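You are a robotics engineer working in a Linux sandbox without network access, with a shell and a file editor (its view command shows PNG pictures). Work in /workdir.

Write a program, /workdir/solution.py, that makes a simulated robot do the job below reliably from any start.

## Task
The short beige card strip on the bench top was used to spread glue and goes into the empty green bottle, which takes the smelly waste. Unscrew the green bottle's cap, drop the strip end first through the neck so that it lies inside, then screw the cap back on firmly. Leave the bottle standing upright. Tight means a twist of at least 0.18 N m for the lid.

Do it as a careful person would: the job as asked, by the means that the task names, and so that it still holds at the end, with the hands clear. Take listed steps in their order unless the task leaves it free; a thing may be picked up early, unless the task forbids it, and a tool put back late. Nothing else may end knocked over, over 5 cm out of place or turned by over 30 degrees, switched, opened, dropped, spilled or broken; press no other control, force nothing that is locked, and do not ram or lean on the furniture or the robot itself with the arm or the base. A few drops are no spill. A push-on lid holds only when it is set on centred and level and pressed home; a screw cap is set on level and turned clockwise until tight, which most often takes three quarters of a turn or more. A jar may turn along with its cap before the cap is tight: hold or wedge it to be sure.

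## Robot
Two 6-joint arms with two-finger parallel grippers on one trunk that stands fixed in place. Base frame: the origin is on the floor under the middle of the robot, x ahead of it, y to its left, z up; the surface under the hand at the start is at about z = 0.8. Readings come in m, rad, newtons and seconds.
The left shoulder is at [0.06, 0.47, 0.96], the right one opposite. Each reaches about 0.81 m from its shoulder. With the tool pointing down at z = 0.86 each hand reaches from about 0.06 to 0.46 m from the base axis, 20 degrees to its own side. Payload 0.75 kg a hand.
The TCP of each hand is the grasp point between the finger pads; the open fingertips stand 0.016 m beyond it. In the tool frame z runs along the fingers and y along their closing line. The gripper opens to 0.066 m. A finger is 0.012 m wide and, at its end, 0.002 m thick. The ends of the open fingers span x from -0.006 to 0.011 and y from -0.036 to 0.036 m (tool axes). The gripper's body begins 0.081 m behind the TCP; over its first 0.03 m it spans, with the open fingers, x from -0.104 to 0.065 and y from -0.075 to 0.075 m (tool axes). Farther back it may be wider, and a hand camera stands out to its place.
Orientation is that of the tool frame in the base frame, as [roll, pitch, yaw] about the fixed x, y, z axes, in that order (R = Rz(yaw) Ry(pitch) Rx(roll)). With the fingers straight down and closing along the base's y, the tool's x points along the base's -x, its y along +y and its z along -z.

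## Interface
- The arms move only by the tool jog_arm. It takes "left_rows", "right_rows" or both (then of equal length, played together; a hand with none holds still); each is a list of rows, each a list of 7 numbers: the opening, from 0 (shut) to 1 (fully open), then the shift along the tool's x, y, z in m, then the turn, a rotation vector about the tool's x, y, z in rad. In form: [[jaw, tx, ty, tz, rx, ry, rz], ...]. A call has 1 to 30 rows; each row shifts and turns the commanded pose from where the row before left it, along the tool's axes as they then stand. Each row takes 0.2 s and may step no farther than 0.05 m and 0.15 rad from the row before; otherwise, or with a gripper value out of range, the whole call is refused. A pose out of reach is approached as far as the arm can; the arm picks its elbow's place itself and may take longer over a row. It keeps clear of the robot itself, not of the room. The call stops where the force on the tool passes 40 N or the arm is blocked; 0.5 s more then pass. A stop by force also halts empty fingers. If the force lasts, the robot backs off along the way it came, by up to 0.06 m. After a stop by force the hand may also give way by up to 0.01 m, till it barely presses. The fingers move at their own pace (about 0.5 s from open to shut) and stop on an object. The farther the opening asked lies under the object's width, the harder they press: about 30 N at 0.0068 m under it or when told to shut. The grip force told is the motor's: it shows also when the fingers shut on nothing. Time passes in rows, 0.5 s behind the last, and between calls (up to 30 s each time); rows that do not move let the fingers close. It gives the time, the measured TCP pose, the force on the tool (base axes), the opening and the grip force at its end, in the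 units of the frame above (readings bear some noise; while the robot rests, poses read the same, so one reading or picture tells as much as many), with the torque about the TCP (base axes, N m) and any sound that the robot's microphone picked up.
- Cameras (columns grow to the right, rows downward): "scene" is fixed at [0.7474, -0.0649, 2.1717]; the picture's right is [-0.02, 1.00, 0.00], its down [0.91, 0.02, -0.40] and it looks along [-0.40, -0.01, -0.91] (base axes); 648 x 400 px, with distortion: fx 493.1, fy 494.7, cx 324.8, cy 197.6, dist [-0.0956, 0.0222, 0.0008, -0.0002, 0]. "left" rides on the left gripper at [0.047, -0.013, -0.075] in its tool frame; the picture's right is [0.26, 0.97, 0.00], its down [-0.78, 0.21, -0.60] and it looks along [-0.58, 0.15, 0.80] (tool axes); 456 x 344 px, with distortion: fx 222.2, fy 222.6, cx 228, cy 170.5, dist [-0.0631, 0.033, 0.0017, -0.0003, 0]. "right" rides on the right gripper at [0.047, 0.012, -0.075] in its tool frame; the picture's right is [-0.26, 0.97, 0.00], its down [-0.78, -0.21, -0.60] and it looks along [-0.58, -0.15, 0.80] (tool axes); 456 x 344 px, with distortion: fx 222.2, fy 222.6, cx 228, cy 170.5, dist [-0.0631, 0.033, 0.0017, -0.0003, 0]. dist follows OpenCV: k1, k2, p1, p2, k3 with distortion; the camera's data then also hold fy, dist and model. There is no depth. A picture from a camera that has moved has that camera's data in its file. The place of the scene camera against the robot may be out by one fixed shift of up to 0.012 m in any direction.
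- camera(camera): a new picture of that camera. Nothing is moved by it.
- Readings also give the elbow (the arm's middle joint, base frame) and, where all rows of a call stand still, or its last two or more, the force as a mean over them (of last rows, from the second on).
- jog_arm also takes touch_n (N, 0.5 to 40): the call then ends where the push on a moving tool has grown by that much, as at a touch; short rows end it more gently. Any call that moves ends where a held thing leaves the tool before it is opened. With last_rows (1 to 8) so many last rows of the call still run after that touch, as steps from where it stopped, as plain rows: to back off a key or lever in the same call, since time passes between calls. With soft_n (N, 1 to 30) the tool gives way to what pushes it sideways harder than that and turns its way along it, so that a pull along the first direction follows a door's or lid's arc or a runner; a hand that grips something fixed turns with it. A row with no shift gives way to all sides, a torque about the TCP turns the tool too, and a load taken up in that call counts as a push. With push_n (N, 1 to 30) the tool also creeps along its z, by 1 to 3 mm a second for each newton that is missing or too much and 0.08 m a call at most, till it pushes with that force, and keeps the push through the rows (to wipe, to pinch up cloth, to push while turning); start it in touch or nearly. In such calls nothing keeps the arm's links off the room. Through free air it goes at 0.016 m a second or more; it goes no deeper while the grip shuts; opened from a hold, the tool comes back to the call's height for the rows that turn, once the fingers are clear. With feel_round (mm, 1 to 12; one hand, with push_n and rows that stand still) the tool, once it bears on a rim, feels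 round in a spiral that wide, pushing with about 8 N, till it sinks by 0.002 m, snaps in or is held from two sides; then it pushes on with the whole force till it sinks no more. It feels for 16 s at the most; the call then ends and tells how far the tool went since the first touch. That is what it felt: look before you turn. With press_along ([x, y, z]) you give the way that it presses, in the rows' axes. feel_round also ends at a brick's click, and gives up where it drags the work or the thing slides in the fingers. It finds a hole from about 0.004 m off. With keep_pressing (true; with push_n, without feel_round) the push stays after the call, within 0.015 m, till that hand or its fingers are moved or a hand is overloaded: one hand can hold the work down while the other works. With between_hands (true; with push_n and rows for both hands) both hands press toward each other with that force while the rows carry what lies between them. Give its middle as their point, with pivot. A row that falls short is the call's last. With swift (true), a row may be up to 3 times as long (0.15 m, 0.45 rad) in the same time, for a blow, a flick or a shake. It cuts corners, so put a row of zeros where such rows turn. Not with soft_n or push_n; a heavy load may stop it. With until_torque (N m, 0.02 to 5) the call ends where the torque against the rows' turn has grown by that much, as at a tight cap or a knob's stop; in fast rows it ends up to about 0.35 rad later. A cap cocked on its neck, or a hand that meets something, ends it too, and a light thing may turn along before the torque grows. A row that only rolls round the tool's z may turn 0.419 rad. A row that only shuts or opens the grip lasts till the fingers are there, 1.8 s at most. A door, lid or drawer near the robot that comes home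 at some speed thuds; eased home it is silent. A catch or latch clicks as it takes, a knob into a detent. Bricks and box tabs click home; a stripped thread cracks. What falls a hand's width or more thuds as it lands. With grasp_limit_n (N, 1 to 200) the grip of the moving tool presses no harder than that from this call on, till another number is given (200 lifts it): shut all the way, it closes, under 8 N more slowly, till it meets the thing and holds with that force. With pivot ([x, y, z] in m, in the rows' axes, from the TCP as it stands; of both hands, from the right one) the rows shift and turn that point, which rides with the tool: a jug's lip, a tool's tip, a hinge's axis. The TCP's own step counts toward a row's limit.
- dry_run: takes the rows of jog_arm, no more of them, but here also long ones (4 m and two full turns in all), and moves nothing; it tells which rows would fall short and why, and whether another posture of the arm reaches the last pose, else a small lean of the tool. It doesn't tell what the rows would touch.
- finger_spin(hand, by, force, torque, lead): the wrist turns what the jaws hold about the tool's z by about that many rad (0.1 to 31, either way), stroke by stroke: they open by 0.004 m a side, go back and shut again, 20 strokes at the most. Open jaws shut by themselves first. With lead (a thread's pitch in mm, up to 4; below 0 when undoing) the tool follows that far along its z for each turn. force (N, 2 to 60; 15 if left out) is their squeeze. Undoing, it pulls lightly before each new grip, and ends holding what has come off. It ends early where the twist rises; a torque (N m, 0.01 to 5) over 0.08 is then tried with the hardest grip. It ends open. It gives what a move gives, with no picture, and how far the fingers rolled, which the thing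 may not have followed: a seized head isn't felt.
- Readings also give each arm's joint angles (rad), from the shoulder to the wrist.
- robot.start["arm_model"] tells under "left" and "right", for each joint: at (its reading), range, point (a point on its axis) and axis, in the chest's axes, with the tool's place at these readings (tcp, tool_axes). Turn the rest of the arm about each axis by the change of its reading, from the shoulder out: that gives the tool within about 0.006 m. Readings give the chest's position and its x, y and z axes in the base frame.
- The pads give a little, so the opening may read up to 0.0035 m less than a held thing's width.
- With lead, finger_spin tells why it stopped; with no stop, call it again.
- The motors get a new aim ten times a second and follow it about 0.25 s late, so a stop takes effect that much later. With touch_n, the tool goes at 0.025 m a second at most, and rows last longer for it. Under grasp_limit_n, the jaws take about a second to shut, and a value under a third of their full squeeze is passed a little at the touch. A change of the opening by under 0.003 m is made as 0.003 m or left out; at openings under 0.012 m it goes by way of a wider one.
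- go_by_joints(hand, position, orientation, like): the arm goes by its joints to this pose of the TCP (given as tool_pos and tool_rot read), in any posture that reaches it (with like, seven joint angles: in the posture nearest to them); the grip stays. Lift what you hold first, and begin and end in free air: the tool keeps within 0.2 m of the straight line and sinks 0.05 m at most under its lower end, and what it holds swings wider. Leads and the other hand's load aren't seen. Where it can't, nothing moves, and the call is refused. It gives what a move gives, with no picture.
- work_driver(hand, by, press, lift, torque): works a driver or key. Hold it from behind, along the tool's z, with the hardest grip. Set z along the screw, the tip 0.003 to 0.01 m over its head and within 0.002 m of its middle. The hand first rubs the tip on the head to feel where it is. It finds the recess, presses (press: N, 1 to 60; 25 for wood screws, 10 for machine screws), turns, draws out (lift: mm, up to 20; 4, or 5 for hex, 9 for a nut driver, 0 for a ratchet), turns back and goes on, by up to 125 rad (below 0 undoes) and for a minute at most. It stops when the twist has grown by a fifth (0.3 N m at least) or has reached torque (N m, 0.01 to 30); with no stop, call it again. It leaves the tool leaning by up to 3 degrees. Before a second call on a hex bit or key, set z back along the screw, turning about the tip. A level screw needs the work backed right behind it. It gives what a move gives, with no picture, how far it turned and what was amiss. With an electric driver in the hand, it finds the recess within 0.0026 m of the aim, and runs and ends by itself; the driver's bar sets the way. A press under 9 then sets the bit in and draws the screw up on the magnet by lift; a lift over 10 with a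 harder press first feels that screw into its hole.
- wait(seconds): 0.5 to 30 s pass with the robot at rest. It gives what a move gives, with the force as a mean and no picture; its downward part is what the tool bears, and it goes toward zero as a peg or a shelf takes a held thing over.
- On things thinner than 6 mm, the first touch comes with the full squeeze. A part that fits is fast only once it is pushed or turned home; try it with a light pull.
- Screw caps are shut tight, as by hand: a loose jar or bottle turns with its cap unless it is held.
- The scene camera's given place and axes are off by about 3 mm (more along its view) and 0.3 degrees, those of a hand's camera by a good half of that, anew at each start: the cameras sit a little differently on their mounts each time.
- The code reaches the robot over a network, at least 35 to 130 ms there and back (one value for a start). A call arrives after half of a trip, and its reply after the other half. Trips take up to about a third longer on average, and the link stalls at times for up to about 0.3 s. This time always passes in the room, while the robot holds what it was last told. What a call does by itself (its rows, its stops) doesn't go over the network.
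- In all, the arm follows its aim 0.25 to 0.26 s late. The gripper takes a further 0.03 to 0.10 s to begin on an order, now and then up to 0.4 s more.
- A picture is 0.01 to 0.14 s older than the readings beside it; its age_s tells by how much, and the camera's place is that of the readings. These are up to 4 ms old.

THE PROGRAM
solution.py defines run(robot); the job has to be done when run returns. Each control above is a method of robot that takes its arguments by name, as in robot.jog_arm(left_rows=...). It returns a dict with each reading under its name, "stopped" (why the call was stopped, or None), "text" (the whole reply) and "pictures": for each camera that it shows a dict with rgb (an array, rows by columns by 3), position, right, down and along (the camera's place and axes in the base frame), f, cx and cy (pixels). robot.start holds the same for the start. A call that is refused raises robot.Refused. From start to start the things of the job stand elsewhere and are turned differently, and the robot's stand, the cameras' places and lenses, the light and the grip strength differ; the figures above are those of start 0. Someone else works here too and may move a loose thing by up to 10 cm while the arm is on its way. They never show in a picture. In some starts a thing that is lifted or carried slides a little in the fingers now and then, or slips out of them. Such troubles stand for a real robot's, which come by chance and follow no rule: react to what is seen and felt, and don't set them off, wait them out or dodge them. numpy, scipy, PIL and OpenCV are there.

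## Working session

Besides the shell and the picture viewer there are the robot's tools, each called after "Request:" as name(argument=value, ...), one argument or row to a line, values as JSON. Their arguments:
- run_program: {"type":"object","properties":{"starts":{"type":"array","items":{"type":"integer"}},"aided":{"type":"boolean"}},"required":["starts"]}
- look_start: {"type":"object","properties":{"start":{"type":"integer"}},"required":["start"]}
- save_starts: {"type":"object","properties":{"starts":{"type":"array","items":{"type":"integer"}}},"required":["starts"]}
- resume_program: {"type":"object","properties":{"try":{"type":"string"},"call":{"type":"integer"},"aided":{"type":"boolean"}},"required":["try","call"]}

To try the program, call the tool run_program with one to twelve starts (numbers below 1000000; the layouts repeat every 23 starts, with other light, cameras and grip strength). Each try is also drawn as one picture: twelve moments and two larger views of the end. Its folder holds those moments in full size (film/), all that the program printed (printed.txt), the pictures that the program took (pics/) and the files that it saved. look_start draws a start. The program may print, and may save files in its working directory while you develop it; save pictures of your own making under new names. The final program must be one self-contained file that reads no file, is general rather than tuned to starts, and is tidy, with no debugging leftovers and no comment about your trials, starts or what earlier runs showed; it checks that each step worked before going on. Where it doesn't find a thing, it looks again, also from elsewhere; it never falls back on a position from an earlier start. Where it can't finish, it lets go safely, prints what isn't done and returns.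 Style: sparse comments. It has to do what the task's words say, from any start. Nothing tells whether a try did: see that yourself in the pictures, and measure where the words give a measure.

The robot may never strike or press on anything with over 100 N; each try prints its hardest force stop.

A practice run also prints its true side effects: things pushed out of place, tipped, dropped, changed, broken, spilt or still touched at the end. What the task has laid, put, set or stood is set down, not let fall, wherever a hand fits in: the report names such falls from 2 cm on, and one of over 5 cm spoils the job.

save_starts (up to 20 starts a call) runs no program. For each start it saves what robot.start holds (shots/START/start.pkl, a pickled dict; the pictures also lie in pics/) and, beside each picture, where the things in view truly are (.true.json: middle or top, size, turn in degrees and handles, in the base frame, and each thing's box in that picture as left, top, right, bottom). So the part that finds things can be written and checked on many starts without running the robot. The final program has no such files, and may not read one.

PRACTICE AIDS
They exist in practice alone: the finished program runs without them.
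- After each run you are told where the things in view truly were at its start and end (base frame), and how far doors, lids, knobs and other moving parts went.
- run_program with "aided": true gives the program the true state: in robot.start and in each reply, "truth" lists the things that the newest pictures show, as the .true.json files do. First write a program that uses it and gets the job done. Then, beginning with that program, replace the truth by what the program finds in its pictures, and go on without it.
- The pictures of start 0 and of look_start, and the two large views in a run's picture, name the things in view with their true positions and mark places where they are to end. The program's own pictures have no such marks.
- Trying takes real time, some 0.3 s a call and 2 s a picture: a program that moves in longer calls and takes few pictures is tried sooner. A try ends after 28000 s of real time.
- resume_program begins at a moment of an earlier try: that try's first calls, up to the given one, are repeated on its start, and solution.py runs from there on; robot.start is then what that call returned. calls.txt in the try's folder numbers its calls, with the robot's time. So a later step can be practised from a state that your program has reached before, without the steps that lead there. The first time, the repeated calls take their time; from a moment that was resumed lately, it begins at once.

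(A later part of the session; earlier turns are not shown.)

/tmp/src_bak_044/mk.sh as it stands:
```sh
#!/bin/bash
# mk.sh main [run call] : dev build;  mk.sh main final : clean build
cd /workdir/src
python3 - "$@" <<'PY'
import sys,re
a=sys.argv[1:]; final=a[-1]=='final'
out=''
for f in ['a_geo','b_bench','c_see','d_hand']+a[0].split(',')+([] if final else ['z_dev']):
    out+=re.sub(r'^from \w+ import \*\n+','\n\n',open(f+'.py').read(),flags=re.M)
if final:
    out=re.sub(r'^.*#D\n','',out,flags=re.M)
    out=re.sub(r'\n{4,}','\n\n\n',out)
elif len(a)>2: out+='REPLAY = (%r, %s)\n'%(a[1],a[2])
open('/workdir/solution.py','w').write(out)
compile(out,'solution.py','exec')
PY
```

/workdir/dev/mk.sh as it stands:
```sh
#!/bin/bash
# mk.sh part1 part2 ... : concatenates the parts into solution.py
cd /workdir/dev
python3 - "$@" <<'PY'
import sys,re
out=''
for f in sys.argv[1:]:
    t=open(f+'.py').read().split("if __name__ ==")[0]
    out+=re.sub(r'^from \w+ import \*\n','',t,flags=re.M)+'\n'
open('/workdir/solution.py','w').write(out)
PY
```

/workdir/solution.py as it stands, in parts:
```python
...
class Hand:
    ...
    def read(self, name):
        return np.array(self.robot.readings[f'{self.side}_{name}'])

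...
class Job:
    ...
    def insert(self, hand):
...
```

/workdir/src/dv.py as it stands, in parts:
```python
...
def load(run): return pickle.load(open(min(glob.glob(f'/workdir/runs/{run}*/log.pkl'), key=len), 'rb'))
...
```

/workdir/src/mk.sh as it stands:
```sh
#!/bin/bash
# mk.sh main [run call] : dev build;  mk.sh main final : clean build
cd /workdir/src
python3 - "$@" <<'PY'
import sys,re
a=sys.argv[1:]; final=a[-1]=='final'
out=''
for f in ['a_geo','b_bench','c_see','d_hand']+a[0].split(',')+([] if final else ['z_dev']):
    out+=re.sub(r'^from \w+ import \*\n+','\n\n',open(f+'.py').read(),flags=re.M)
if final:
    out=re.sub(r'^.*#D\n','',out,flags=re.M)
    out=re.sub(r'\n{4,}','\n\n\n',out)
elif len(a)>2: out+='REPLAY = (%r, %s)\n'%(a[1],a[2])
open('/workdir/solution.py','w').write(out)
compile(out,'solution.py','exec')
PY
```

Request:
run_program(
  starts=[500001,500002,500003,500004,500005,500006,500007,500008,500009,500010,500011,500012],
)

```text
start 500001: the program ran to its end; ended at 357 s after 173 calls; force stops 0; side effects: none; picture: runs/045_start500001/film.png
truly, at the start (base frame, m): thinner bottle middle [0.25, 0.159, 0.901], turned 11.0 degrees; card strip middle [0.381, 0.07, 0.801], turned -86.0 degrees; lid middle [0.25, 0.159, 0.998], turned 11.0 degrees; lasting margin middle [0.521, -0.348, 0.9], its own corners [[0.59, -0.32, 0.887], [0.472, -0.319, 0.914], [0.472, -0.372, 0.914], [0.59, -0.387, 0.887]], 44% lying open; bench stove knob middle [0.5, 0.358, 0.858], turned to 0.0 degrees (shut 0.0, open 150.0); lasting margin middle [0.521, -0.202, 0.901], its own corners [[0.59, -0.163, 0.887], [0.472, -0.178, 0.915], [0.472, -0.231, 0.916], [0.59, -0.23, 0.887]], 49% lying open; shoe on its last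 middle [0.59, -0.349, 0.853], turned 180.0 degrees; pincer handle middle [0.58, -0.485, 0.809], turned to 10.0 degrees (shut 0.0, open 42.0)
truly, at the end (base frame, m): thinner bottle middle [0.251, 0.161, 0.901], turned 8.0 degrees; lid middle [0.251, 0.161, 0.999], turned 14.0 degrees; lasting margin middle [0.521, -0.348, 0.9], its own corners [[0.59, -0.32, 0.887], [0.472, -0.319, 0.914], [0.472, -0.372, 0.914], [0.59, -0.387, 0.887]], 44% lying open; bench stove knob middle [0.5, 0.358, 0.858], turned to 0.0 degrees (shut 0.0, open 150.0); lasting margin middle [0.521, -0.202, 0.901], its own corners [[0.59, -0.163, 0.887], [0.472, -0.178, 0.915], [0.472, -0.231, 0.916], [0.59, -0.23, 0.887]], 49% lying open; shoe on its last middle [0.59, -0.349, 0.853], turned 180.0 degrees; pincer handle middle [0.58, -0.485, 0.809], turned to 10.0 degrees (shut 0.0, open 42.0)
truly, parts that move: bench stove knob turns from 0 (shut) to 150 (open) degrees: 0 at the start, 0 to 0 on the way, 0 at the end; pincer handle turns from 0 (shut) to 42 (open) degrees: 10 at the start, 10 to 10 on the way, 10 at the end
Setback in drop_strip: the strip is not where it was
The cap bears 0.38 N m after 241 degrees.
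Done: the strip is in the bottle and the cap is on tight.

start 500002: the program ran to its end; ended at 428 s after 209 calls; force stops 0; side effects: none; picture: runs/045_start500002/film.png
truly, at the start (base frame, m): thinner bottle middle [0.388, 0.281, 0.901], turned -70.0 degrees; card strip middle [0.359, 0.108, 0.801], turned 101.0 degrees; lid middle [0.388, 0.281, 0.998], turned -70.0 degrees; lasting margin middle [0.571, -0.348, 0.9], its own corners [[0.64, -0.32, 0.887], [0.522, -0.319, 0.914], [0.522, -0.372, 0.914], [0.64, -0.387, 0.887]], 44% lying open; bench stove knob middle [0.55, 0.358, 0.858], turned to 0.0 degrees (shut 0.0, open 150.0)
truly, at the end (base frame, m): thinner bottle middle [0.393, 0.28, 0.901], turned -68.0 degrees; lid middle [0.393, 0.28, 0.999], turned -29.0 degrees; lasting margin middle [0.571, -0.348, 0.9], its own corners [[0.64, -0.32, 0.887], [0.522, -0.319, 0.914], [0.522, -0.372, 0.914], [0.64, -0.387, 0.887]], 44% lying open; bench stove knob middle [0.55, 0.358, 0.858], turned to 0.0 degrees (shut 0.0, open 150.0)
truly, parts that move: bench stove knob turns from 0 (shut) to 150 (open) degrees: 0 at the start, 0 to 0 on the way, 0 at the end; pincer handle turns from 0 (shut) to 42 (open) degrees: 10 at the start, 10 to 10 on the way, 10 at the end
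The cap bears 0.35 N m after 241 degrees.
Done: the strip is in the bottle and the cap is on tight.

start 500003: the program ran to its end; ended at 463 s after 217 calls; force stops 0; side effects: none; picture: runs/045_start500003/film.png
truly, at the start (base frame, m): thinner bottle middle [0.302, 0.038, 0.901], turned 172.0 degrees; card strip middle [0.447, -0.084, 0.801], turned -80.0 degrees; lid middle [0.302, 0.038, 0.998], turned 172.0 degrees; lasting margin middle [0.521, -0.348, 0.9], its own corners [[0.59, -0.32, 0.887], [0.472, -0.319, 0.914], [0.472, -0.372, 0.914], [0.59, -0.387, 0.887]], 44% lying open; lasting margin middle [0.521, -0.202, 0.901], its own corners [[0.59, -0.163, 0.887], [0.472, -0.178, 0.915], [0.472, -0.231, 0.916], [0.59, -0.23, 0.887]], 49% lying open; shoe on its last middle [0.59, -0.349, 0.853], turned 180.0 degrees; pincer handle middle [0.58, -0.485, 0.809], turned to 10.0 degrees (shut 0.0, open 42.0)
truly, at the end (base frame, m): thinner bottle middle [0.3, 0.039, 0.901], turned 171.0 degrees; lasting margin middle [0.521, -0.348, 0.9], its own corners [[0.59, -0.32, 0.887], [0.472, -0.319, 0.914], [0.472, -0.372, 0.914], [0.59, -0.387, 0.887]], 44% lying open; bench stove knob middle [0.5, 0.358, 0.858], turned to 0.0 degrees (shut 0.0, open 150.0); lid middle [0.3, 0.039, 0.999], turned 172.0 degrees; lasting margin middle [0.521, -0.202, 0.901], its own corners [[0.59, -0.163, 0.887], [0.472, -0.178, 0.915], [0.472, -0.231, 0.916], [0.59, -0.23, 0.887]], 49% lying open; shoe on its last middle [0.59, -0.349, 0.853], turned 180.0 degrees; pincer handle middle [0.58, -0.485, 0.809], turned to 10.0 degrees (shut 0.0, open 42.0)
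truly, parts that move: pincer handle turns from 0 (shut) to 42 (open) degrees: 10 at the start, 10 to 10 on the way, 10 at the end; bench stove knob turns from 0 (shut) to 150 (open) degrees: 0 at the start, 0 to 0 on the way, 0 at the end
Setback in drop_strip: the strip lay askew in the fingers and was drawn nearer
The cap bears 0.39 N m after 258 degrees.
Done: the strip is in the bottle and the cap is on tight.

start 500004: the program ran to its end; ended at 430 s after 209 calls; force stops 0; side effects: none; picture: runs/045_start500004/film.png
truly, at the start (base frame, m): thinner bottle middle [0.363, 0.266, 0.901], turned 73.0 degrees; card strip middle [0.411, -0.094, 0.801], turned -109.0 degrees; lid middle [0.363, 0.266, 0.998], turned 73.0 degrees; lasting margin middle [0.571, -0.348, 0.9], its own corners [[0.64, -0.32, 0.887], [0.522, -0.319, 0.914], [0.522, -0.372, 0.914], [0.64, -0.387, 0.887]], 44% lying open; bench stove knob middle [0.55, 0.358, 0.858], turned to 0.0 degrees (shut 0.0, open 150.0)
truly, at the end (base frame, m): thinner bottle middle [0.365, 0.264, 0.901], turned 71.0 degrees; lid middle [0.365, 0.264, 0.999], turned 66.0 degrees; lasting margin middle [0.571, -0.348, 0.9], its own corners [[0.64, -0.32, 0.887], [0.522, -0.319, 0.914], [0.522, -0.372, 0.914], [0.64, -0.387, 0.887]], 44% lying open; bench stove knob middle [0.55, 0.358, 0.858], turned to 0.0 degrees (shut 0.0, open 150.0)
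truly, parts that move: bench stove knob turns from 0 (shut) to 150 (open) degrees: 0 at the start, 0 to 0 on the way, 0 at the end; pincer handle turns from 0 (shut) to 42 (open) degrees: 10 at the start, 10 to 10 on the way, 10 at the end
The cap bears 0.35 N m after 240 degrees.
Done: the strip is in the bottle and the cap is on tight.

start 500005: the program ran to its end; ended at 513 s after 262 calls; force stops 0; side effects: none; picture: runs/045_start500005/film.png
truly, at the start (base frame, m): thinner bottle middle [0.353, 0.153, 0.901], turned 138.0 degrees; card strip middle [0.47, 0.105, 0.801], turned 108.0 degrees; lid middle [0.353, 0.153, 0.998], turned 138.0 degrees; lasting margin middle [0.571, -0.348, 0.9], its own corners [[0.64, -0.32, 0.887], [0.522, -0.319, 0.914], [0.522, -0.372, 0.914], [0.64, -0.387, 0.887]], 44% lying open; bench stove knob middle [0.55, 0.358, 0.858], turned to 0.0 degrees (shut 0.0, open 150.0)
truly, at the end (base frame, m): thinner bottle middle [0.353, 0.151, 0.901], turned 133.0 degrees; lid middle [0.353, 0.151, 0.999], turned 141.0 degrees; lasting margin middle [0.571, -0.348, 0.9], its own corners [[0.64, -0.32, 0.887], [0.522, -0.319, 0.914], [0.522, -0.372, 0.914], [0.64, -0.387, 0.887]], 44% lying open; bench stove knob middle [0.55, 0.358, 0.858], turned to 0.0 degrees (shut 0.0, open 150.0)
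truly, parts that move: bench stove knob turns from 0 (shut) to 150 (open) degrees: 0 at the start, 0 to 0 on the way, 0 at the end
Setback in unscrew: the bottle slid in the fingers
Setback in drop_strip: the strip is not where it was
Setback in drop_strip: the strip lay askew in the fingers and was drawn nearer
Setback in drop_strip: the strip lay askew in the fingers and was drawn nearer
The cap bears 0.34 N m after 240 degrees.
Done: the strip is in the bottle and the cap is on tight.

start 500006: the program ran to its end; ended at 389 s after 197 calls; force stops 0; side effects: none; picture: runs/045_start500006/film.png
truly, at the start (base frame, m): thinner bottle middle [0.403, 0.086, 0.901], turned -37.0 degrees; card strip middle [0.401, 0.004, 0.801], turned 164.0 degrees; lid middle [0.403, 0.086, 0.998], turned -37.0 degrees; lasting margin middle [0.571, -0.348, 0.9], its own corners [[0.64, -0.32, 0.887], [0.522, -0.319, 0.914], [0.522, -0.372, 0.914], [0.64, -0.387, 0.887]], 44% lying open
truly, at the end (base frame, m): thinner bottle middle [0.407, 0.085, 0.901], turned -38.0 degrees; lasting margin middle [0.571, -0.348, 0.9], its own corners [[0.64, -0.32, 0.887], [0.522, -0.319, 0.914], [0.522, -0.372, 0.914], [0.64, -0.387, 0.887]], 44% lying open; bench stove knob middle [0.55, 0.358, 0.858], turned to 0.0 degrees (shut 0.0, open 150.0); lid middle [0.407, 0.085, 0.999], turned -29.0 degrees
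truly, parts that move: bench stove knob turns from 0 (shut) to 150 (open) degrees: 0 at the start, 0 to 0 on the way, 0 at the end
The cap bears 0.36 N m after 241 degrees.
Done: the strip is in the bottle and the cap is on tight.

start 500007: the program ran to its end; ended at 344 s after 170 calls; force stops 0; side effects: none; picture: runs/045_start500007/film.png
truly, at the start (base frame, m): thinner bottle middle [0.361, 0.089, 0.901], turned -116.0 degrees; card strip middle [0.406, -0.13, 0.801], turned -106.0 degrees; lid middle [0.361, 0.089, 0.998], turned -116.0 degrees; lasting margin middle [0.521, -0.348, 0.9], its own corners [[0.59, -0.32, 0.887], [0.472, -0.319, 0.914], [0.472, -0.372, 0.914], [0.59, -0.387, 0.887]], 44% lying open; lasting margin middle [0.521, -0.202, 0.901], its own corners [[0.59, -0.163, 0.887], [0.472, -0.178, 0.915], [0.472, -0.231, 0.916], [0.59, -0.23, 0.887]], 49% lying open; shoe on its last middle [0.59, -0.349, 0.853], turned 180.0 degrees; pincer handle middle [0.58, -0.485, 0.809], turned to 10.0 degrees (shut 0.0, open 42.0)
truly, at the end (base frame, m): thinner bottle middle [0.364, 0.092, 0.901], turned -118.0 degrees; lasting margin middle [0.521, -0.348, 0.9], its own corners [[0.59, -0.32, 0.887], [0.472, -0.319, 0.914], [0.472, -0.372, 0.914], [0.59, -0.387, 0.887]], 44% lying open; bench stove knob middle [0.5, 0.358, 0.858], turned to 0.0 degrees (shut 0.0, open 150.0); lid middle [0.364, 0.092, 0.999], turned -117.0 degrees; lasting margin middle [0.521, -0.202, 0.901], its own corners [[0.59, -0.163, 0.887], [0.472, -0.178, 0.915], [0.472, -0.231, 0.916], [0.59, -0.23, 0.887]], 49% lying open; shoe on its last middle [0.59, -0.349, 0.853], turned 180.0 degrees; pincer handle middle [0.58,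 -0.485, 0.809], turned to 10.0 degrees (shut 0.0, open 42.0); pincers middle [0.578, -0.506, 0.809], turned 9.0 degrees
truly, parts that move: pincer handle turns from 0 (shut) to 42 (open) degrees: 10 at the start, 10 to 10 on the way, 10 at the end; bench stove knob turns from 0 (shut) to 150 (open) degrees: 0 at the start, 0 to 0 on the way, 0 at the end
The cap bears 0.31 N m after 240 degrees.
Done: the strip is in the bottle and the cap is on tight.

start 500008: the program ran to its end; ended at 431 s after 208 calls; force stops 0; side effects: none; picture: runs/045_start500008/film.png
truly, at the start (base frame, m): thinner bottle middle [0.479, 0.224, 0.901], turned 169.0 degrees; card strip middle [0.432, -0.058, 0.801], turned 158.0 degrees; lid middle [0.479, 0.224, 0.998], turned 169.0 degrees; lasting margin middle [0.571, -0.298, 0.9], its own corners [[0.64, -0.27, 0.887], [0.522, -0.269, 0.914], [0.522, -0.322, 0.914], [0.64, -0.337, 0.887]], 44% lying open; bench stove knob middle [0.55, 0.408, 0.858], turned to 0.0 degrees (shut 0.0, open 150.0)
truly, at the end (base frame, m): thinner bottle middle [0.467, 0.201, 0.901], turned 174.0 degrees; lid middle [0.467, 0.201, 0.999], turned 175.0 degrees; bench stove knob middle [0.55, 0.408, 0.858], turned to 0.0 degrees (shut 0.0, open 150.0); lasting margin middle [0.571, -0.298, 0.9], its own corners [[0.64, -0.27, 0.887], [0.522, -0.269, 0.914], [0.522, -0.322, 0.914], [0.64, -0.337, 0.887]], 44% lying open
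truly, parts that move: bench stove knob turns from 0 (shut) to 150 (open) degrees: 0 at the start, 0 to 0 on the way, 0 at the end; pincer handle turns from 0 (shut) to 42 (open) degrees: 10 at the start, 10 to 10 on the way, 10 at the end
The cap bears 0.39 N m after 240 degrees.
Done: the strip is in the bottle and the cap is on tight.

start 500009: the program ran to its end; ended at 435 s after 217 calls; force stops 0; side effects: none; picture: runs/045_start500009/film.png
truly, at the start (base frame, m): thinner bottle middle [0.416, 0.278, 0.901], turned -65.0 degrees; card strip middle [0.345, -0.037, 0.801], turned 88.0 degrees; lid middle [0.416, 0.278, 0.998], turned -65.0 degrees; lasting margin middle [0.571, -0.348, 0.9], its own corners [[0.64, -0.32, 0.887], [0.522, -0.319, 0.914], [0.522, -0.372, 0.914], [0.64, -0.387, 0.887]], 44% lying open; bench stove knob middle [0.55, 0.358, 0.858], turned to 0.0 degrees (shut 0.0, open 150.0)
truly, at the end (base frame, m): thinner bottle middle [0.42, 0.276, 0.901], turned -66.0 degrees; lid middle [0.42, 0.276, 0.999], turned -56.0 degrees; lasting margin middle [0.571, -0.348, 0.9], its own corners [[0.64, -0.32, 0.887], [0.522, -0.319, 0.914], [0.522, -0.372, 0.914], [0.64, -0.387, 0.887]], 44% lying open; bench stove knob middle [0.55, 0.358, 0.858], turned to 0.0 degrees (shut 0.0, open 150.0); lasting margin middle [0.571, -0.202, 0.901], its own corners [[0.64, -0.163, 0.887], [0.522, -0.178, 0.915], [0.522, -0.231, 0.916], [0.64, -0.23, 0.887]], 49% lying open
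truly, parts that move: bench stove knob turns from 0 (shut) to 150 (open) degrees: 0 at the start, 0 to 0 on the way, 0 at the end; pincer handle turns from 0 (shut) to 42 (open) degrees: 10 at the start, 10 to 10 on the way, 10 at the end
The cap bears 0.42 N m after 237 degrees.
Done: the strip is in the bottle and the cap is on tight.

start 500010: the program ran to its end; ended at 437 s after 215 calls; force stops 0; side effects: none; picture: runs/045_start500010/film.png
truly, at the start (base frame, m): thinner bottle middle [0.464, 0.296, 0.901], turned 153.0 degrees; card strip middle [0.472, -0.073, 0.801], turned -43.0 degrees; lid middle [0.464, 0.296, 0.998], turned 153.0 degrees; lasting margin middle [0.571, -0.298, 0.9], its own corners [[0.64, -0.27, 0.887], [0.522, -0.269, 0.914], [0.522, -0.322, 0.914], [0.64, -0.337, 0.887]], 44% lying open; bench stove knob middle [0.55, 0.408, 0.858], turned to 0.0 degrees (shut 0.0, open 150.0)
truly, at the end (base frame, m): thinner bottle middle [0.466, 0.296, 0.901], turned 149.0 degrees; lid middle [0.466, 0.296, 0.999], turned 148.0 degrees; bench stove knob middle [0.55, 0.408, 0.858], turned to 0.0 degrees (shut 0.0, open 150.0); lasting margin middle [0.571, -0.298, 0.9], its own corners [[0.64, -0.27, 0.887], [0.522, -0.269, 0.914], [0.522, -0.322, 0.914], [0.64, -0.337, 0.887]], 44% lying open
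truly, parts that move: bench stove knob turns from 0 (shut) to 150 (open) degrees: 0 at the start, 0 to 0 on the way, 0 at the end; pincer handle turns from 0 (shut) to 42 (open) degrees: 10 at the start, 10 to 10 on the way, 10 at the end
The cap bears 0.35 N m after 250 degrees.
Done: the strip is in the bottle and the cap is on tight.

start 500011: the program ran to its end; ended at 378 s after 181 calls; force stops 0; side effects: none; picture: runs/045_start500011/film.png
truly, at the start (base frame, m): thinner bottle middle [0.464, 0.057, 0.901], turned 140.0 degrees; card strip middle [0.453, -0.122, 0.801], turned -49.0 degrees; lid middle [0.464, 0.057, 0.998], turned 140.0 degrees; lasting margin middle [0.571, -0.348, 0.9], its own corners [[0.64, -0.32, 0.887], [0.522, -0.319, 0.914], [0.522, -0.372, 0.914], [0.64, -0.387, 0.887]], 44% lying open
truly, at the end (base frame, m): thinner bottle middle [0.467, 0.056, 0.901], turned 140.0 degrees; lasting margin middle [0.571, -0.348, 0.9], its own corners [[0.64, -0.32, 0.887], [0.522, -0.319, 0.914], [0.522, -0.372, 0.914], [0.64, -0.387, 0.887]], 44% lying open; bench stove knob middle [0.55, 0.358, 0.858], turned to 0.0 degrees (shut 0.0, open 150.0); lid middle [0.467, 0.056, 0.999], turned 144.0 degrees; lasting margin middle [0.571, -0.202, 0.901], its own corners [[0.64, -0.163, 0.887], [0.522, -0.178, 0.915], [0.522, -0.231, 0.916], [0.64, -0.23, 0.887]], 49% lying open
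truly, parts that move: bench stove knob turns from 0 (shut) to 150 (open) degrees: 0 at the start, 0 to 0 on the way, 0 at the end; pincer handle turns from 0 (shut) to 42 (open) degrees: 10 at the start, 10 to 10 on the way, 10 at the end
The cap bears 0.31 N m after 238 degrees.
Done: the strip is in the bottle and the cap is on tight.

start 500012: the program ran to its end; ended at 446 s after 220 calls; force stops 0; side effects: none; picture: runs/045_start500012/film.png
truly, at the start (base frame, m): thinner bottle middle [0.348, 0.21, 0.901], turned 55.0 degrees; card strip middle [0.461, -0.115, 0.801], turned -105.0 degrees; lid middle [0.348, 0.21, 0.998], turned 55.0 degrees; lasting margin middle [0.571, -0.348, 0.9], its own corners [[0.64, -0.32, 0.887], [0.522, -0.319, 0.914], [0.522, -0.372, 0.914], [0.64, -0.387, 0.887]], 44% lying open; bench stove knob middle [0.55, 0.358, 0.858], turned to 0.0 degrees (shut 0.0, open 150.0)
truly, at the end (base frame, m): thinner bottle middle [0.348, 0.21, 0.901], turned 55.0 degrees; lid middle [0.348, 0.21, 0.999], turned 83.0 degrees; lasting margin middle [0.571, -0.348, 0.9], its own corners [[0.64, -0.32, 0.887], [0.522, -0.319, 0.914], [0.522, -0.372, 0.914], [0.64, -0.387, 0.887]], 44% lying open; bench stove knob middle [0.55, 0.358, 0.858], turned to 0.0 degrees (shut 0.0, open 150.0)
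truly, parts that move: bench stove knob turns from 0 (shut) to 150 (open) degrees: 0 at the start, 0 to 0 on the way, 0 at the end; pincer handle turns from 0 (shut) to 42 (open) degrees: 10 at the start, 10 to 10 on the way, 10 at the end
Setback in drop_strip: the strip slipped out of the fingers
The cap bears 0.41 N m after 289 degrees.
Done: the strip is in the bottle and the cap is on tight.
```

```bash
cd /workdir; cp solution.py /tmp/solution_045.py; cat > /tmp/t42.py <<'E'
import sys,glob,re; sys.path.insert(0,'/workdir/src')
from dv import *
for d in sorted(sum([glob.glob('/workdir/runs/'+a+'_*') for a in sys.argv[1:]],[])):
    log=load(d.split('/')[-1]); rel=[]
    for i,(n,k,o) in enumerate(log):
        T={t['name']:t for t in o.get('truth',[])}
        if 'lid' in T and 'thinner bottle' in T:
            rel.append((i,n,k,round((T['lid']['yaw']-T['thinner bottle']['yaw']+180)%360-180),round((T['lid']['centre'][2]-T['thinner bottle']['centre'][2])*1e3)))
    seat=[r for r in rel if r[2].get('push_n')==3]; tw=[r for r in rel if 'until_torque' in r[2]]
    lev=[r for r in rel if r[2].get('push_n')==2]
    m=re.findall(r'TURNED (\S+) \[([^\]]*)\]',open(d+'/out.txt').read())
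    print(d[-12:],'level',lev[-1][3:],'seat',seat[-1][3:],'strokes',[r[3:] for r in tw],'end',rel[-1][3:],m[-1][0],m[-1][1].split()[-1])
E
python3 /tmp/t42.py 039 040 044; head -5 runs/045_start500002/calls.txt | cut -c1-200; grep -n "until_torque" runs/045_start500002/calls.txt runs/045_start500012/calls.txt | cut -c1-250
```

```text
039_start100 level (-93, 100) seat (-127, 99) strokes [(-2, 97)] end (-2, 98) 241.0 0.38
039_start101 level (-89, 100) seat (-123, 99) strokes [(1, 97)] end (1, 97) 239.0 0.43
039_start102 level (-87, 99) seat (-121, 99) strokes [(7, 98)] end (7, 98) 240.0 0.4
039_start103 level (-86, 100) seat (-120, 100) strokes [(2, 97)] end (2, 97) 243.0 0.41
039_start104 level (-81, 100) seat (-115, 100) strokes [(10, 97)] end (10, 98) 242.0 0.33
039_start105 level (-113, 100) seat (-147, 99) strokes [(-20, 97)] end (-20, 98) 239.0 0.31
039_start106 level (-88, 100) seat (-121, 100) strokes [(4, 97)] end (4, 98) 243.0 0.31
039_start107 level (-86, 100) seat (-120, 100) strokes [(5, 97)] end (5, 98) 239.0 0.37
039_start108 level (-72, 100) seat (-106, 99) strokes [(20, 97)] end (20, 98) 241.0 0.36
039_start109 level (-92, 100) seat (-126, 99) strokes [(0, 97)] end (-1, 98) 241.0 0.35
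039_start110 level (-86, 100) seat (-121, 99) strokes [(5, 97)] end (5, 98) 245.0 0.32
039_start111 level (-85, 100) seat (-119, 99) strokes [(6, 97)] end (6, 98) 241.0 0.36
040_start101 level (-88, 100) seat (-122, 99) strokes [(2, 97)] end (2, 97) 239.0 0.46
040_start105 level (-86, 100) seat (-121, 99) strokes [(7, 97)] end (6, 98) 240.0 0.35
040_start106 level (-89, 100) seat (-122, 100) strokes [(4, 97)] end (3, 98) 258.0 0.35
040_start107 level (-89, 101) seat (-121, 99) strokes [(-5, 97)] end (-5, 98) 249.0 0.39
040_start110 level (-86, 100) seat (-119, 99) strokes [(6, 97)] end (7, 98) 241.0 0.31
040_start111 level (-90, 100) seat (-124, 99) strokes [(4, 97)] end (4, 98) 243.0 0.33
040_start112 level (-97, 100) seat (-131, 99) strokes [(-8, 97)] end (-8, 98) 243.0 0.36
040_start113 level (-93, 100) seat (-127, 99) strokes [(-2, 97)] end (-3, 98) 242.0 0.33
040_start114 level (-98, 100) seat (-131, 99) strokes [(-4, 97)] end (-4, 98) 241.0 0.37
040_start115 level (-104, 100) seat (-138, 99) strokes [(-14, 97)] end (-15, 98) 240.0 0.31
040_start116 level (-94, 100) seat (-128, 99) strokes [(-5, 97)] end (-5, 98) 243.0 0.33
040_start117 level (-81, 100) seat (-114, 99) strokes [(11, 97)] end (10, 98) 246.0 0.36
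044_start112 level (-83, 100) seat (-117, 99) strokes [(9, 97)] end (8, 98) 263.0 0.37
044_start116 level (-84, 100) seat (-118, 99) strokes [(10, 97)] end (9, 98) 241.0 0.38
044_start118 level (-82, 100) seat (-116, 99) strokes [(8, 97)] end (8, 98) 241.0 0.37
044_start119 level (-85, 100) seat (-118, 99) strokes [(6, 97)] end (5, 98) 246.0 0.42
044_start120 level (-80, 100) seat (-114, 99) strokes [(10, 97)] end (9, 98) 240.0 0.36
044_start121 level (-83, 100) seat (-116, 99) strokes [(8, 97)] end (7, 98) 240.0 0.31
044_start122 level (-86, 100) seat (-120, 100) strokes [(7, 97)] end (8, 98) 239.0 0.35
044_start123 level (-91, 100) seat (-124, 99) strokes [(4, 97)] end (5, 98) 242.0 0.36
044_start124 level (-84, 100) seat (-118, 99) strokes [(5, 97)] end (5, 97) 239.0 0.35
044_start125 level (-85, 100) seat (-119, 100) strokes [(7, 97)] end (6, 98) 241.0 0.34
044_start126 level (-87, 100) seat (-121, 99) strokes [(6, 97)] end (5, 98) 245.0 0.37
044_start127 level (-85, 100) seat (-118, 99) strokes [(6, 97)] end (6, 97) 244.0 0.36
1 2.1 s jog_arm
2 3.8 s jog_arm
3 3.9 s camera
4 5.5 s camera
5 8.8 s jog_arm
```

```bash
cd /workdir; cat > /tmp/t43.py <<'E'
import sys,glob,json,cv2,numpy as np
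ims=[]
for d in sorted(glob.glob('/workdir/runs/'+sys.argv[1]+'_*')):
    best=None
    for f in sorted(glob.glob(d+'/pics/*_left.json')):
        j=json.load(open(f)); p=np.array(j['position'])
        if 1.10<p[2]<1.14 and j['down'][2]<0.9: 
            im=cv2.imread(f[:-4]+'png'); R=np.array([j['right'],j['down'],j['along']]); q=R@np.array([0,0,-1.0])
            if q[2]<0.3: continue
            u,v=int(j['cx']+j['f']*q[0]/q[2]),int(j['cy']+j['f']*q[1]/q[2])
            pad=cv2.copyMakeBorder(im,200,200,200,200,0)
            if not(0<u<456 and 0<v<344): continue
            c=pad[v+130:v+270,u+130:u+270].astype(float); g=((c[...,1]-c[...,0]/2-c[...,2]/2)>20).mean()
            if best is None or g>best[0]: best=(g,c.astype(np.uint8),f)
    im=cv2.resize(best[1],(300,300),interpolation=cv2.INTER_CUBIC); cv2.putText(im,d.split('start')[-1]+' '+best[2][-13:-10],(4,18),0,0.6,(0,255,255),2); ims.append(im)
while len(ims)%4: ims.append(ims[0]*0)
cv2.imwrite('/tmp/m.png',np.vstack([np.hstack(ims[i:i+4]) for i in range(0,len(ims),4)]))
E
python3 /tmp/t43.py 045; cd src; ./mk.sh e_job
```

```text
(no output)
```

View /tmp/m.png

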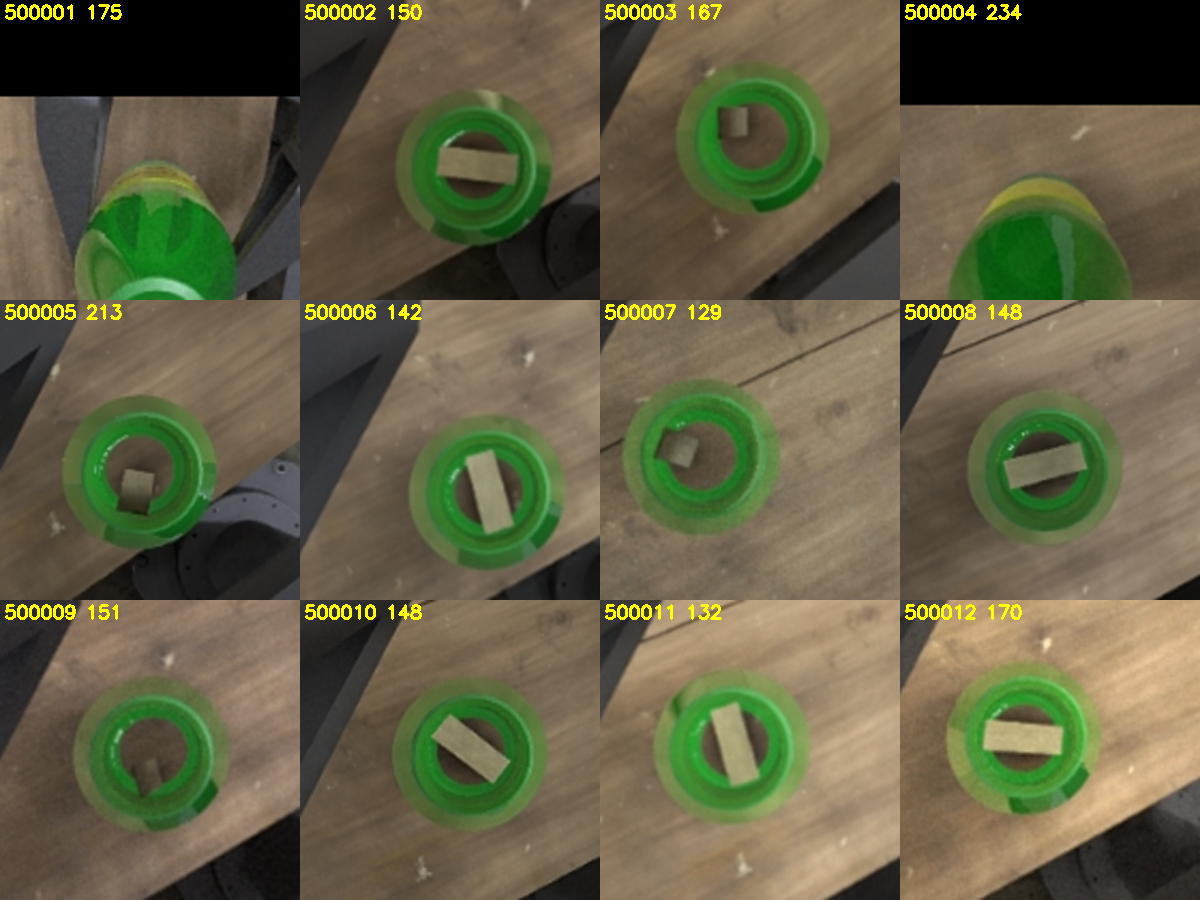

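Request:
run_program(
  starts=[500002,500012,500008],
  aided=true,
)

```text
start 500002: the program ran to its end; ended at 512 s after 235 calls; force stops 0; side effects: none; picture: runs/046_start500002/film.png
truly, at the start (base frame, m): thinner bottle middle [0.388, 0.281, 0.901], turned -70.0 degrees; card strip middle [0.359, 0.108, 0.801], turned 101.0 degrees; lid middle [0.388, 0.281, 0.998], turned -70.0 degrees; lasting margin middle [0.571, -0.348, 0.9], its own corners [[0.64, -0.32, 0.887], [0.522, -0.319, 0.914], [0.522, -0.372, 0.914], [0.64, -0.387, 0.887]], 44% lying open; bench stove knob middle [0.55, 0.358, 0.858], turned to 0.0 degrees (shut 0.0, open 150.0)
truly, at the end (base frame, m): thinner bottle middle [0.394, 0.284, 0.901], turned -65.0 degrees; lid middle [0.394, 0.284, 0.998], turned -54.0 degrees; lasting margin middle [0.571, -0.348, 0.9], its own corners [[0.64, -0.32, 0.887], [0.522, -0.319, 0.914], [0.522, -0.372, 0.914], [0.64, -0.387, 0.887]], 44% lying open; bench stove knob middle [0.55, 0.358, 0.858], turned to 0.0 degrees (shut 0.0, open 150.0); lasting margin middle [0.571, -0.202, 0.901], its own corners [[0.64, -0.163, 0.887], [0.522, -0.178, 0.915], [0.522, -0.231, 0.916], [0.64, -0.23, 0.887]], 49% lying open
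truly, parts that move: bench stove knob turns from 0 (shut) to 150 (open) degrees: 0 at the start, 0 to 0 on the way, 0 at the end; pincer handle turns from 0 (shut) to 42 (open) degrees: 10 at the start, 10 to 10 on the way, 10 at the end
SOUND heard: thud
 Setback in drop_strip: the strip is not seen in the bottle
 TURNED 236.0 [-0.23 -0.04  0.34] [-0.05 -0.1  -0.23] tle [0.288, 0.172, 0.903] -89 2 lid [0.288, 0.175, 1.0] -78 2
 Done: the strip is in the bottle and the cap is on tight.

start 500012: the program ran to its end; ended at 594 s after 264 calls; force stops 0; side effects: none; picture: runs/046_start500012/film.png
truly, at the start (base frame, m): thinner bottle middle [0.348, 0.21, 0.901], turned 55.0 degrees; card strip middle [0.461, -0.115, 0.801], turned -105.0 degrees; lid middle [0.348, 0.21, 0.998], turned 55.0 degrees; lasting margin middle [0.571, -0.348, 0.9], its own corners [[0.64, -0.32, 0.887], [0.522, -0.319, 0.914], [0.522, -0.372, 0.914], [0.64, -0.387, 0.887]], 44% lying open; bench stove knob middle [0.55, 0.358, 0.858], turned to 0.0 degrees (shut 0.0, open 150.0)
truly, at the end (base frame, m): thinner bottle middle [0.345, 0.209, 0.901], turned 61.0 degrees; card strip middle [0.488, 0.169, 0.809], turned -1.0 degrees; lid middle [0.345, 0.209, 0.999], turned 43.0 degrees; lasting margin middle [0.571, -0.348, 0.9], its own corners [[0.64, -0.32, 0.887], [0.522, -0.319, 0.914], [0.522, -0.372, 0.914], [0.64, -0.387, 0.887]], 44% lying open; bench stove knob middle [0.55, 0.358, 0.858], turned to 0.0 degrees (shut 0.0, open 150.0)
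truly, parts that move: bench stove knob turns from 0 (shut) to 150 (open) degrees: 0 at the start, 0 to 0 on the way, 0 at the end; pincer handle turns from 0 (shut) to 42 (open) degrees: 10 at the start, 10 to 10 on the way, 10 at the end
SOUND heard: thud
 Setback in drop_strip: stopped in row 13 (right hand): the held thing left the tool; the commanded pose is now the measured one
 SOUND heard: thud
 Setback in drop_strip: stopped in row 6 (left hand): the held thing left the tool; the commanded pose is now the measured one
 Setback in drop_strip: the bottle is not where it was
 Setback in drop_strip: the card strip is not in sight
 TURNED 241.0 [-0.11  0.02  0.39] [-0.06 -0.16 -0.23] tle [0.316, 0.142, 0.903] 61 1 rip [0.488, 0.169, 0.809] -1 90 lid [0.317, 0.144, 1.0] 43 1
 Not done: the strip is not known to be in the bottle

start 500008: the program ran to its end; ended at 454 s after 211 calls; force stops 0; side effects: none; picture: runs/046_start500008/film.png
truly, at the start (base frame, m): thinner bottle middle [0.479, 0.224, 0.901], turned 169.0 degrees; card strip middle [0.432, -0.058, 0.801], turned 158.0 degrees; lid middle [0.479, 0.224, 0.998], turned 169.0 degrees; lasting margin middle [0.571, -0.298, 0.9], its own corners [[0.64, -0.27, 0.887], [0.522, -0.269, 0.914], [0.522, -0.322, 0.914], [0.64, -0.337, 0.887]], 44% lying open; bench stove knob middle [0.55, 0.408, 0.858], turned to 0.0 degrees (shut 0.0, open 150.0)
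truly, at the end (base frame, m): thinner bottle middle [0.484, 0.226, 0.901], turned 165.0 degrees; lid middle [0.484, 0.226, 0.999], turned 172.0 degrees; bench stove knob middle [0.55, 0.408, 0.858], turned to 0.0 degrees (shut 0.0, open 150.0); lasting margin middle [0.571, -0.298, 0.9], its own corners [[0.64, -0.27, 0.887], [0.522, -0.269, 0.914], [0.522, -0.322, 0.914], [0.64, -0.337, 0.887]], 44% lying open
truly, parts that move: bench stove knob turns from 0 (shut) to 150 (open) degrees: 0 at the start, 0 to 0 on the way, 0 at the end; pincer handle turns from 0 (shut) to 42 (open) degrees: 10 at the start, 10 to 10 on the way, 10 at the end
SOUND heard: thud
 TURNED 247.0 [-0.21 -0.29  0.37] [-0.22  0.   -0.29] tle [0.356, 0.112, 0.903] 144 0 rip [0.357, 0.111, 0.813] 19 16 lid [0.356, 0.112, 1.0] 151 0
 Done: the strip is in the bottle and the cap is on tight.
```

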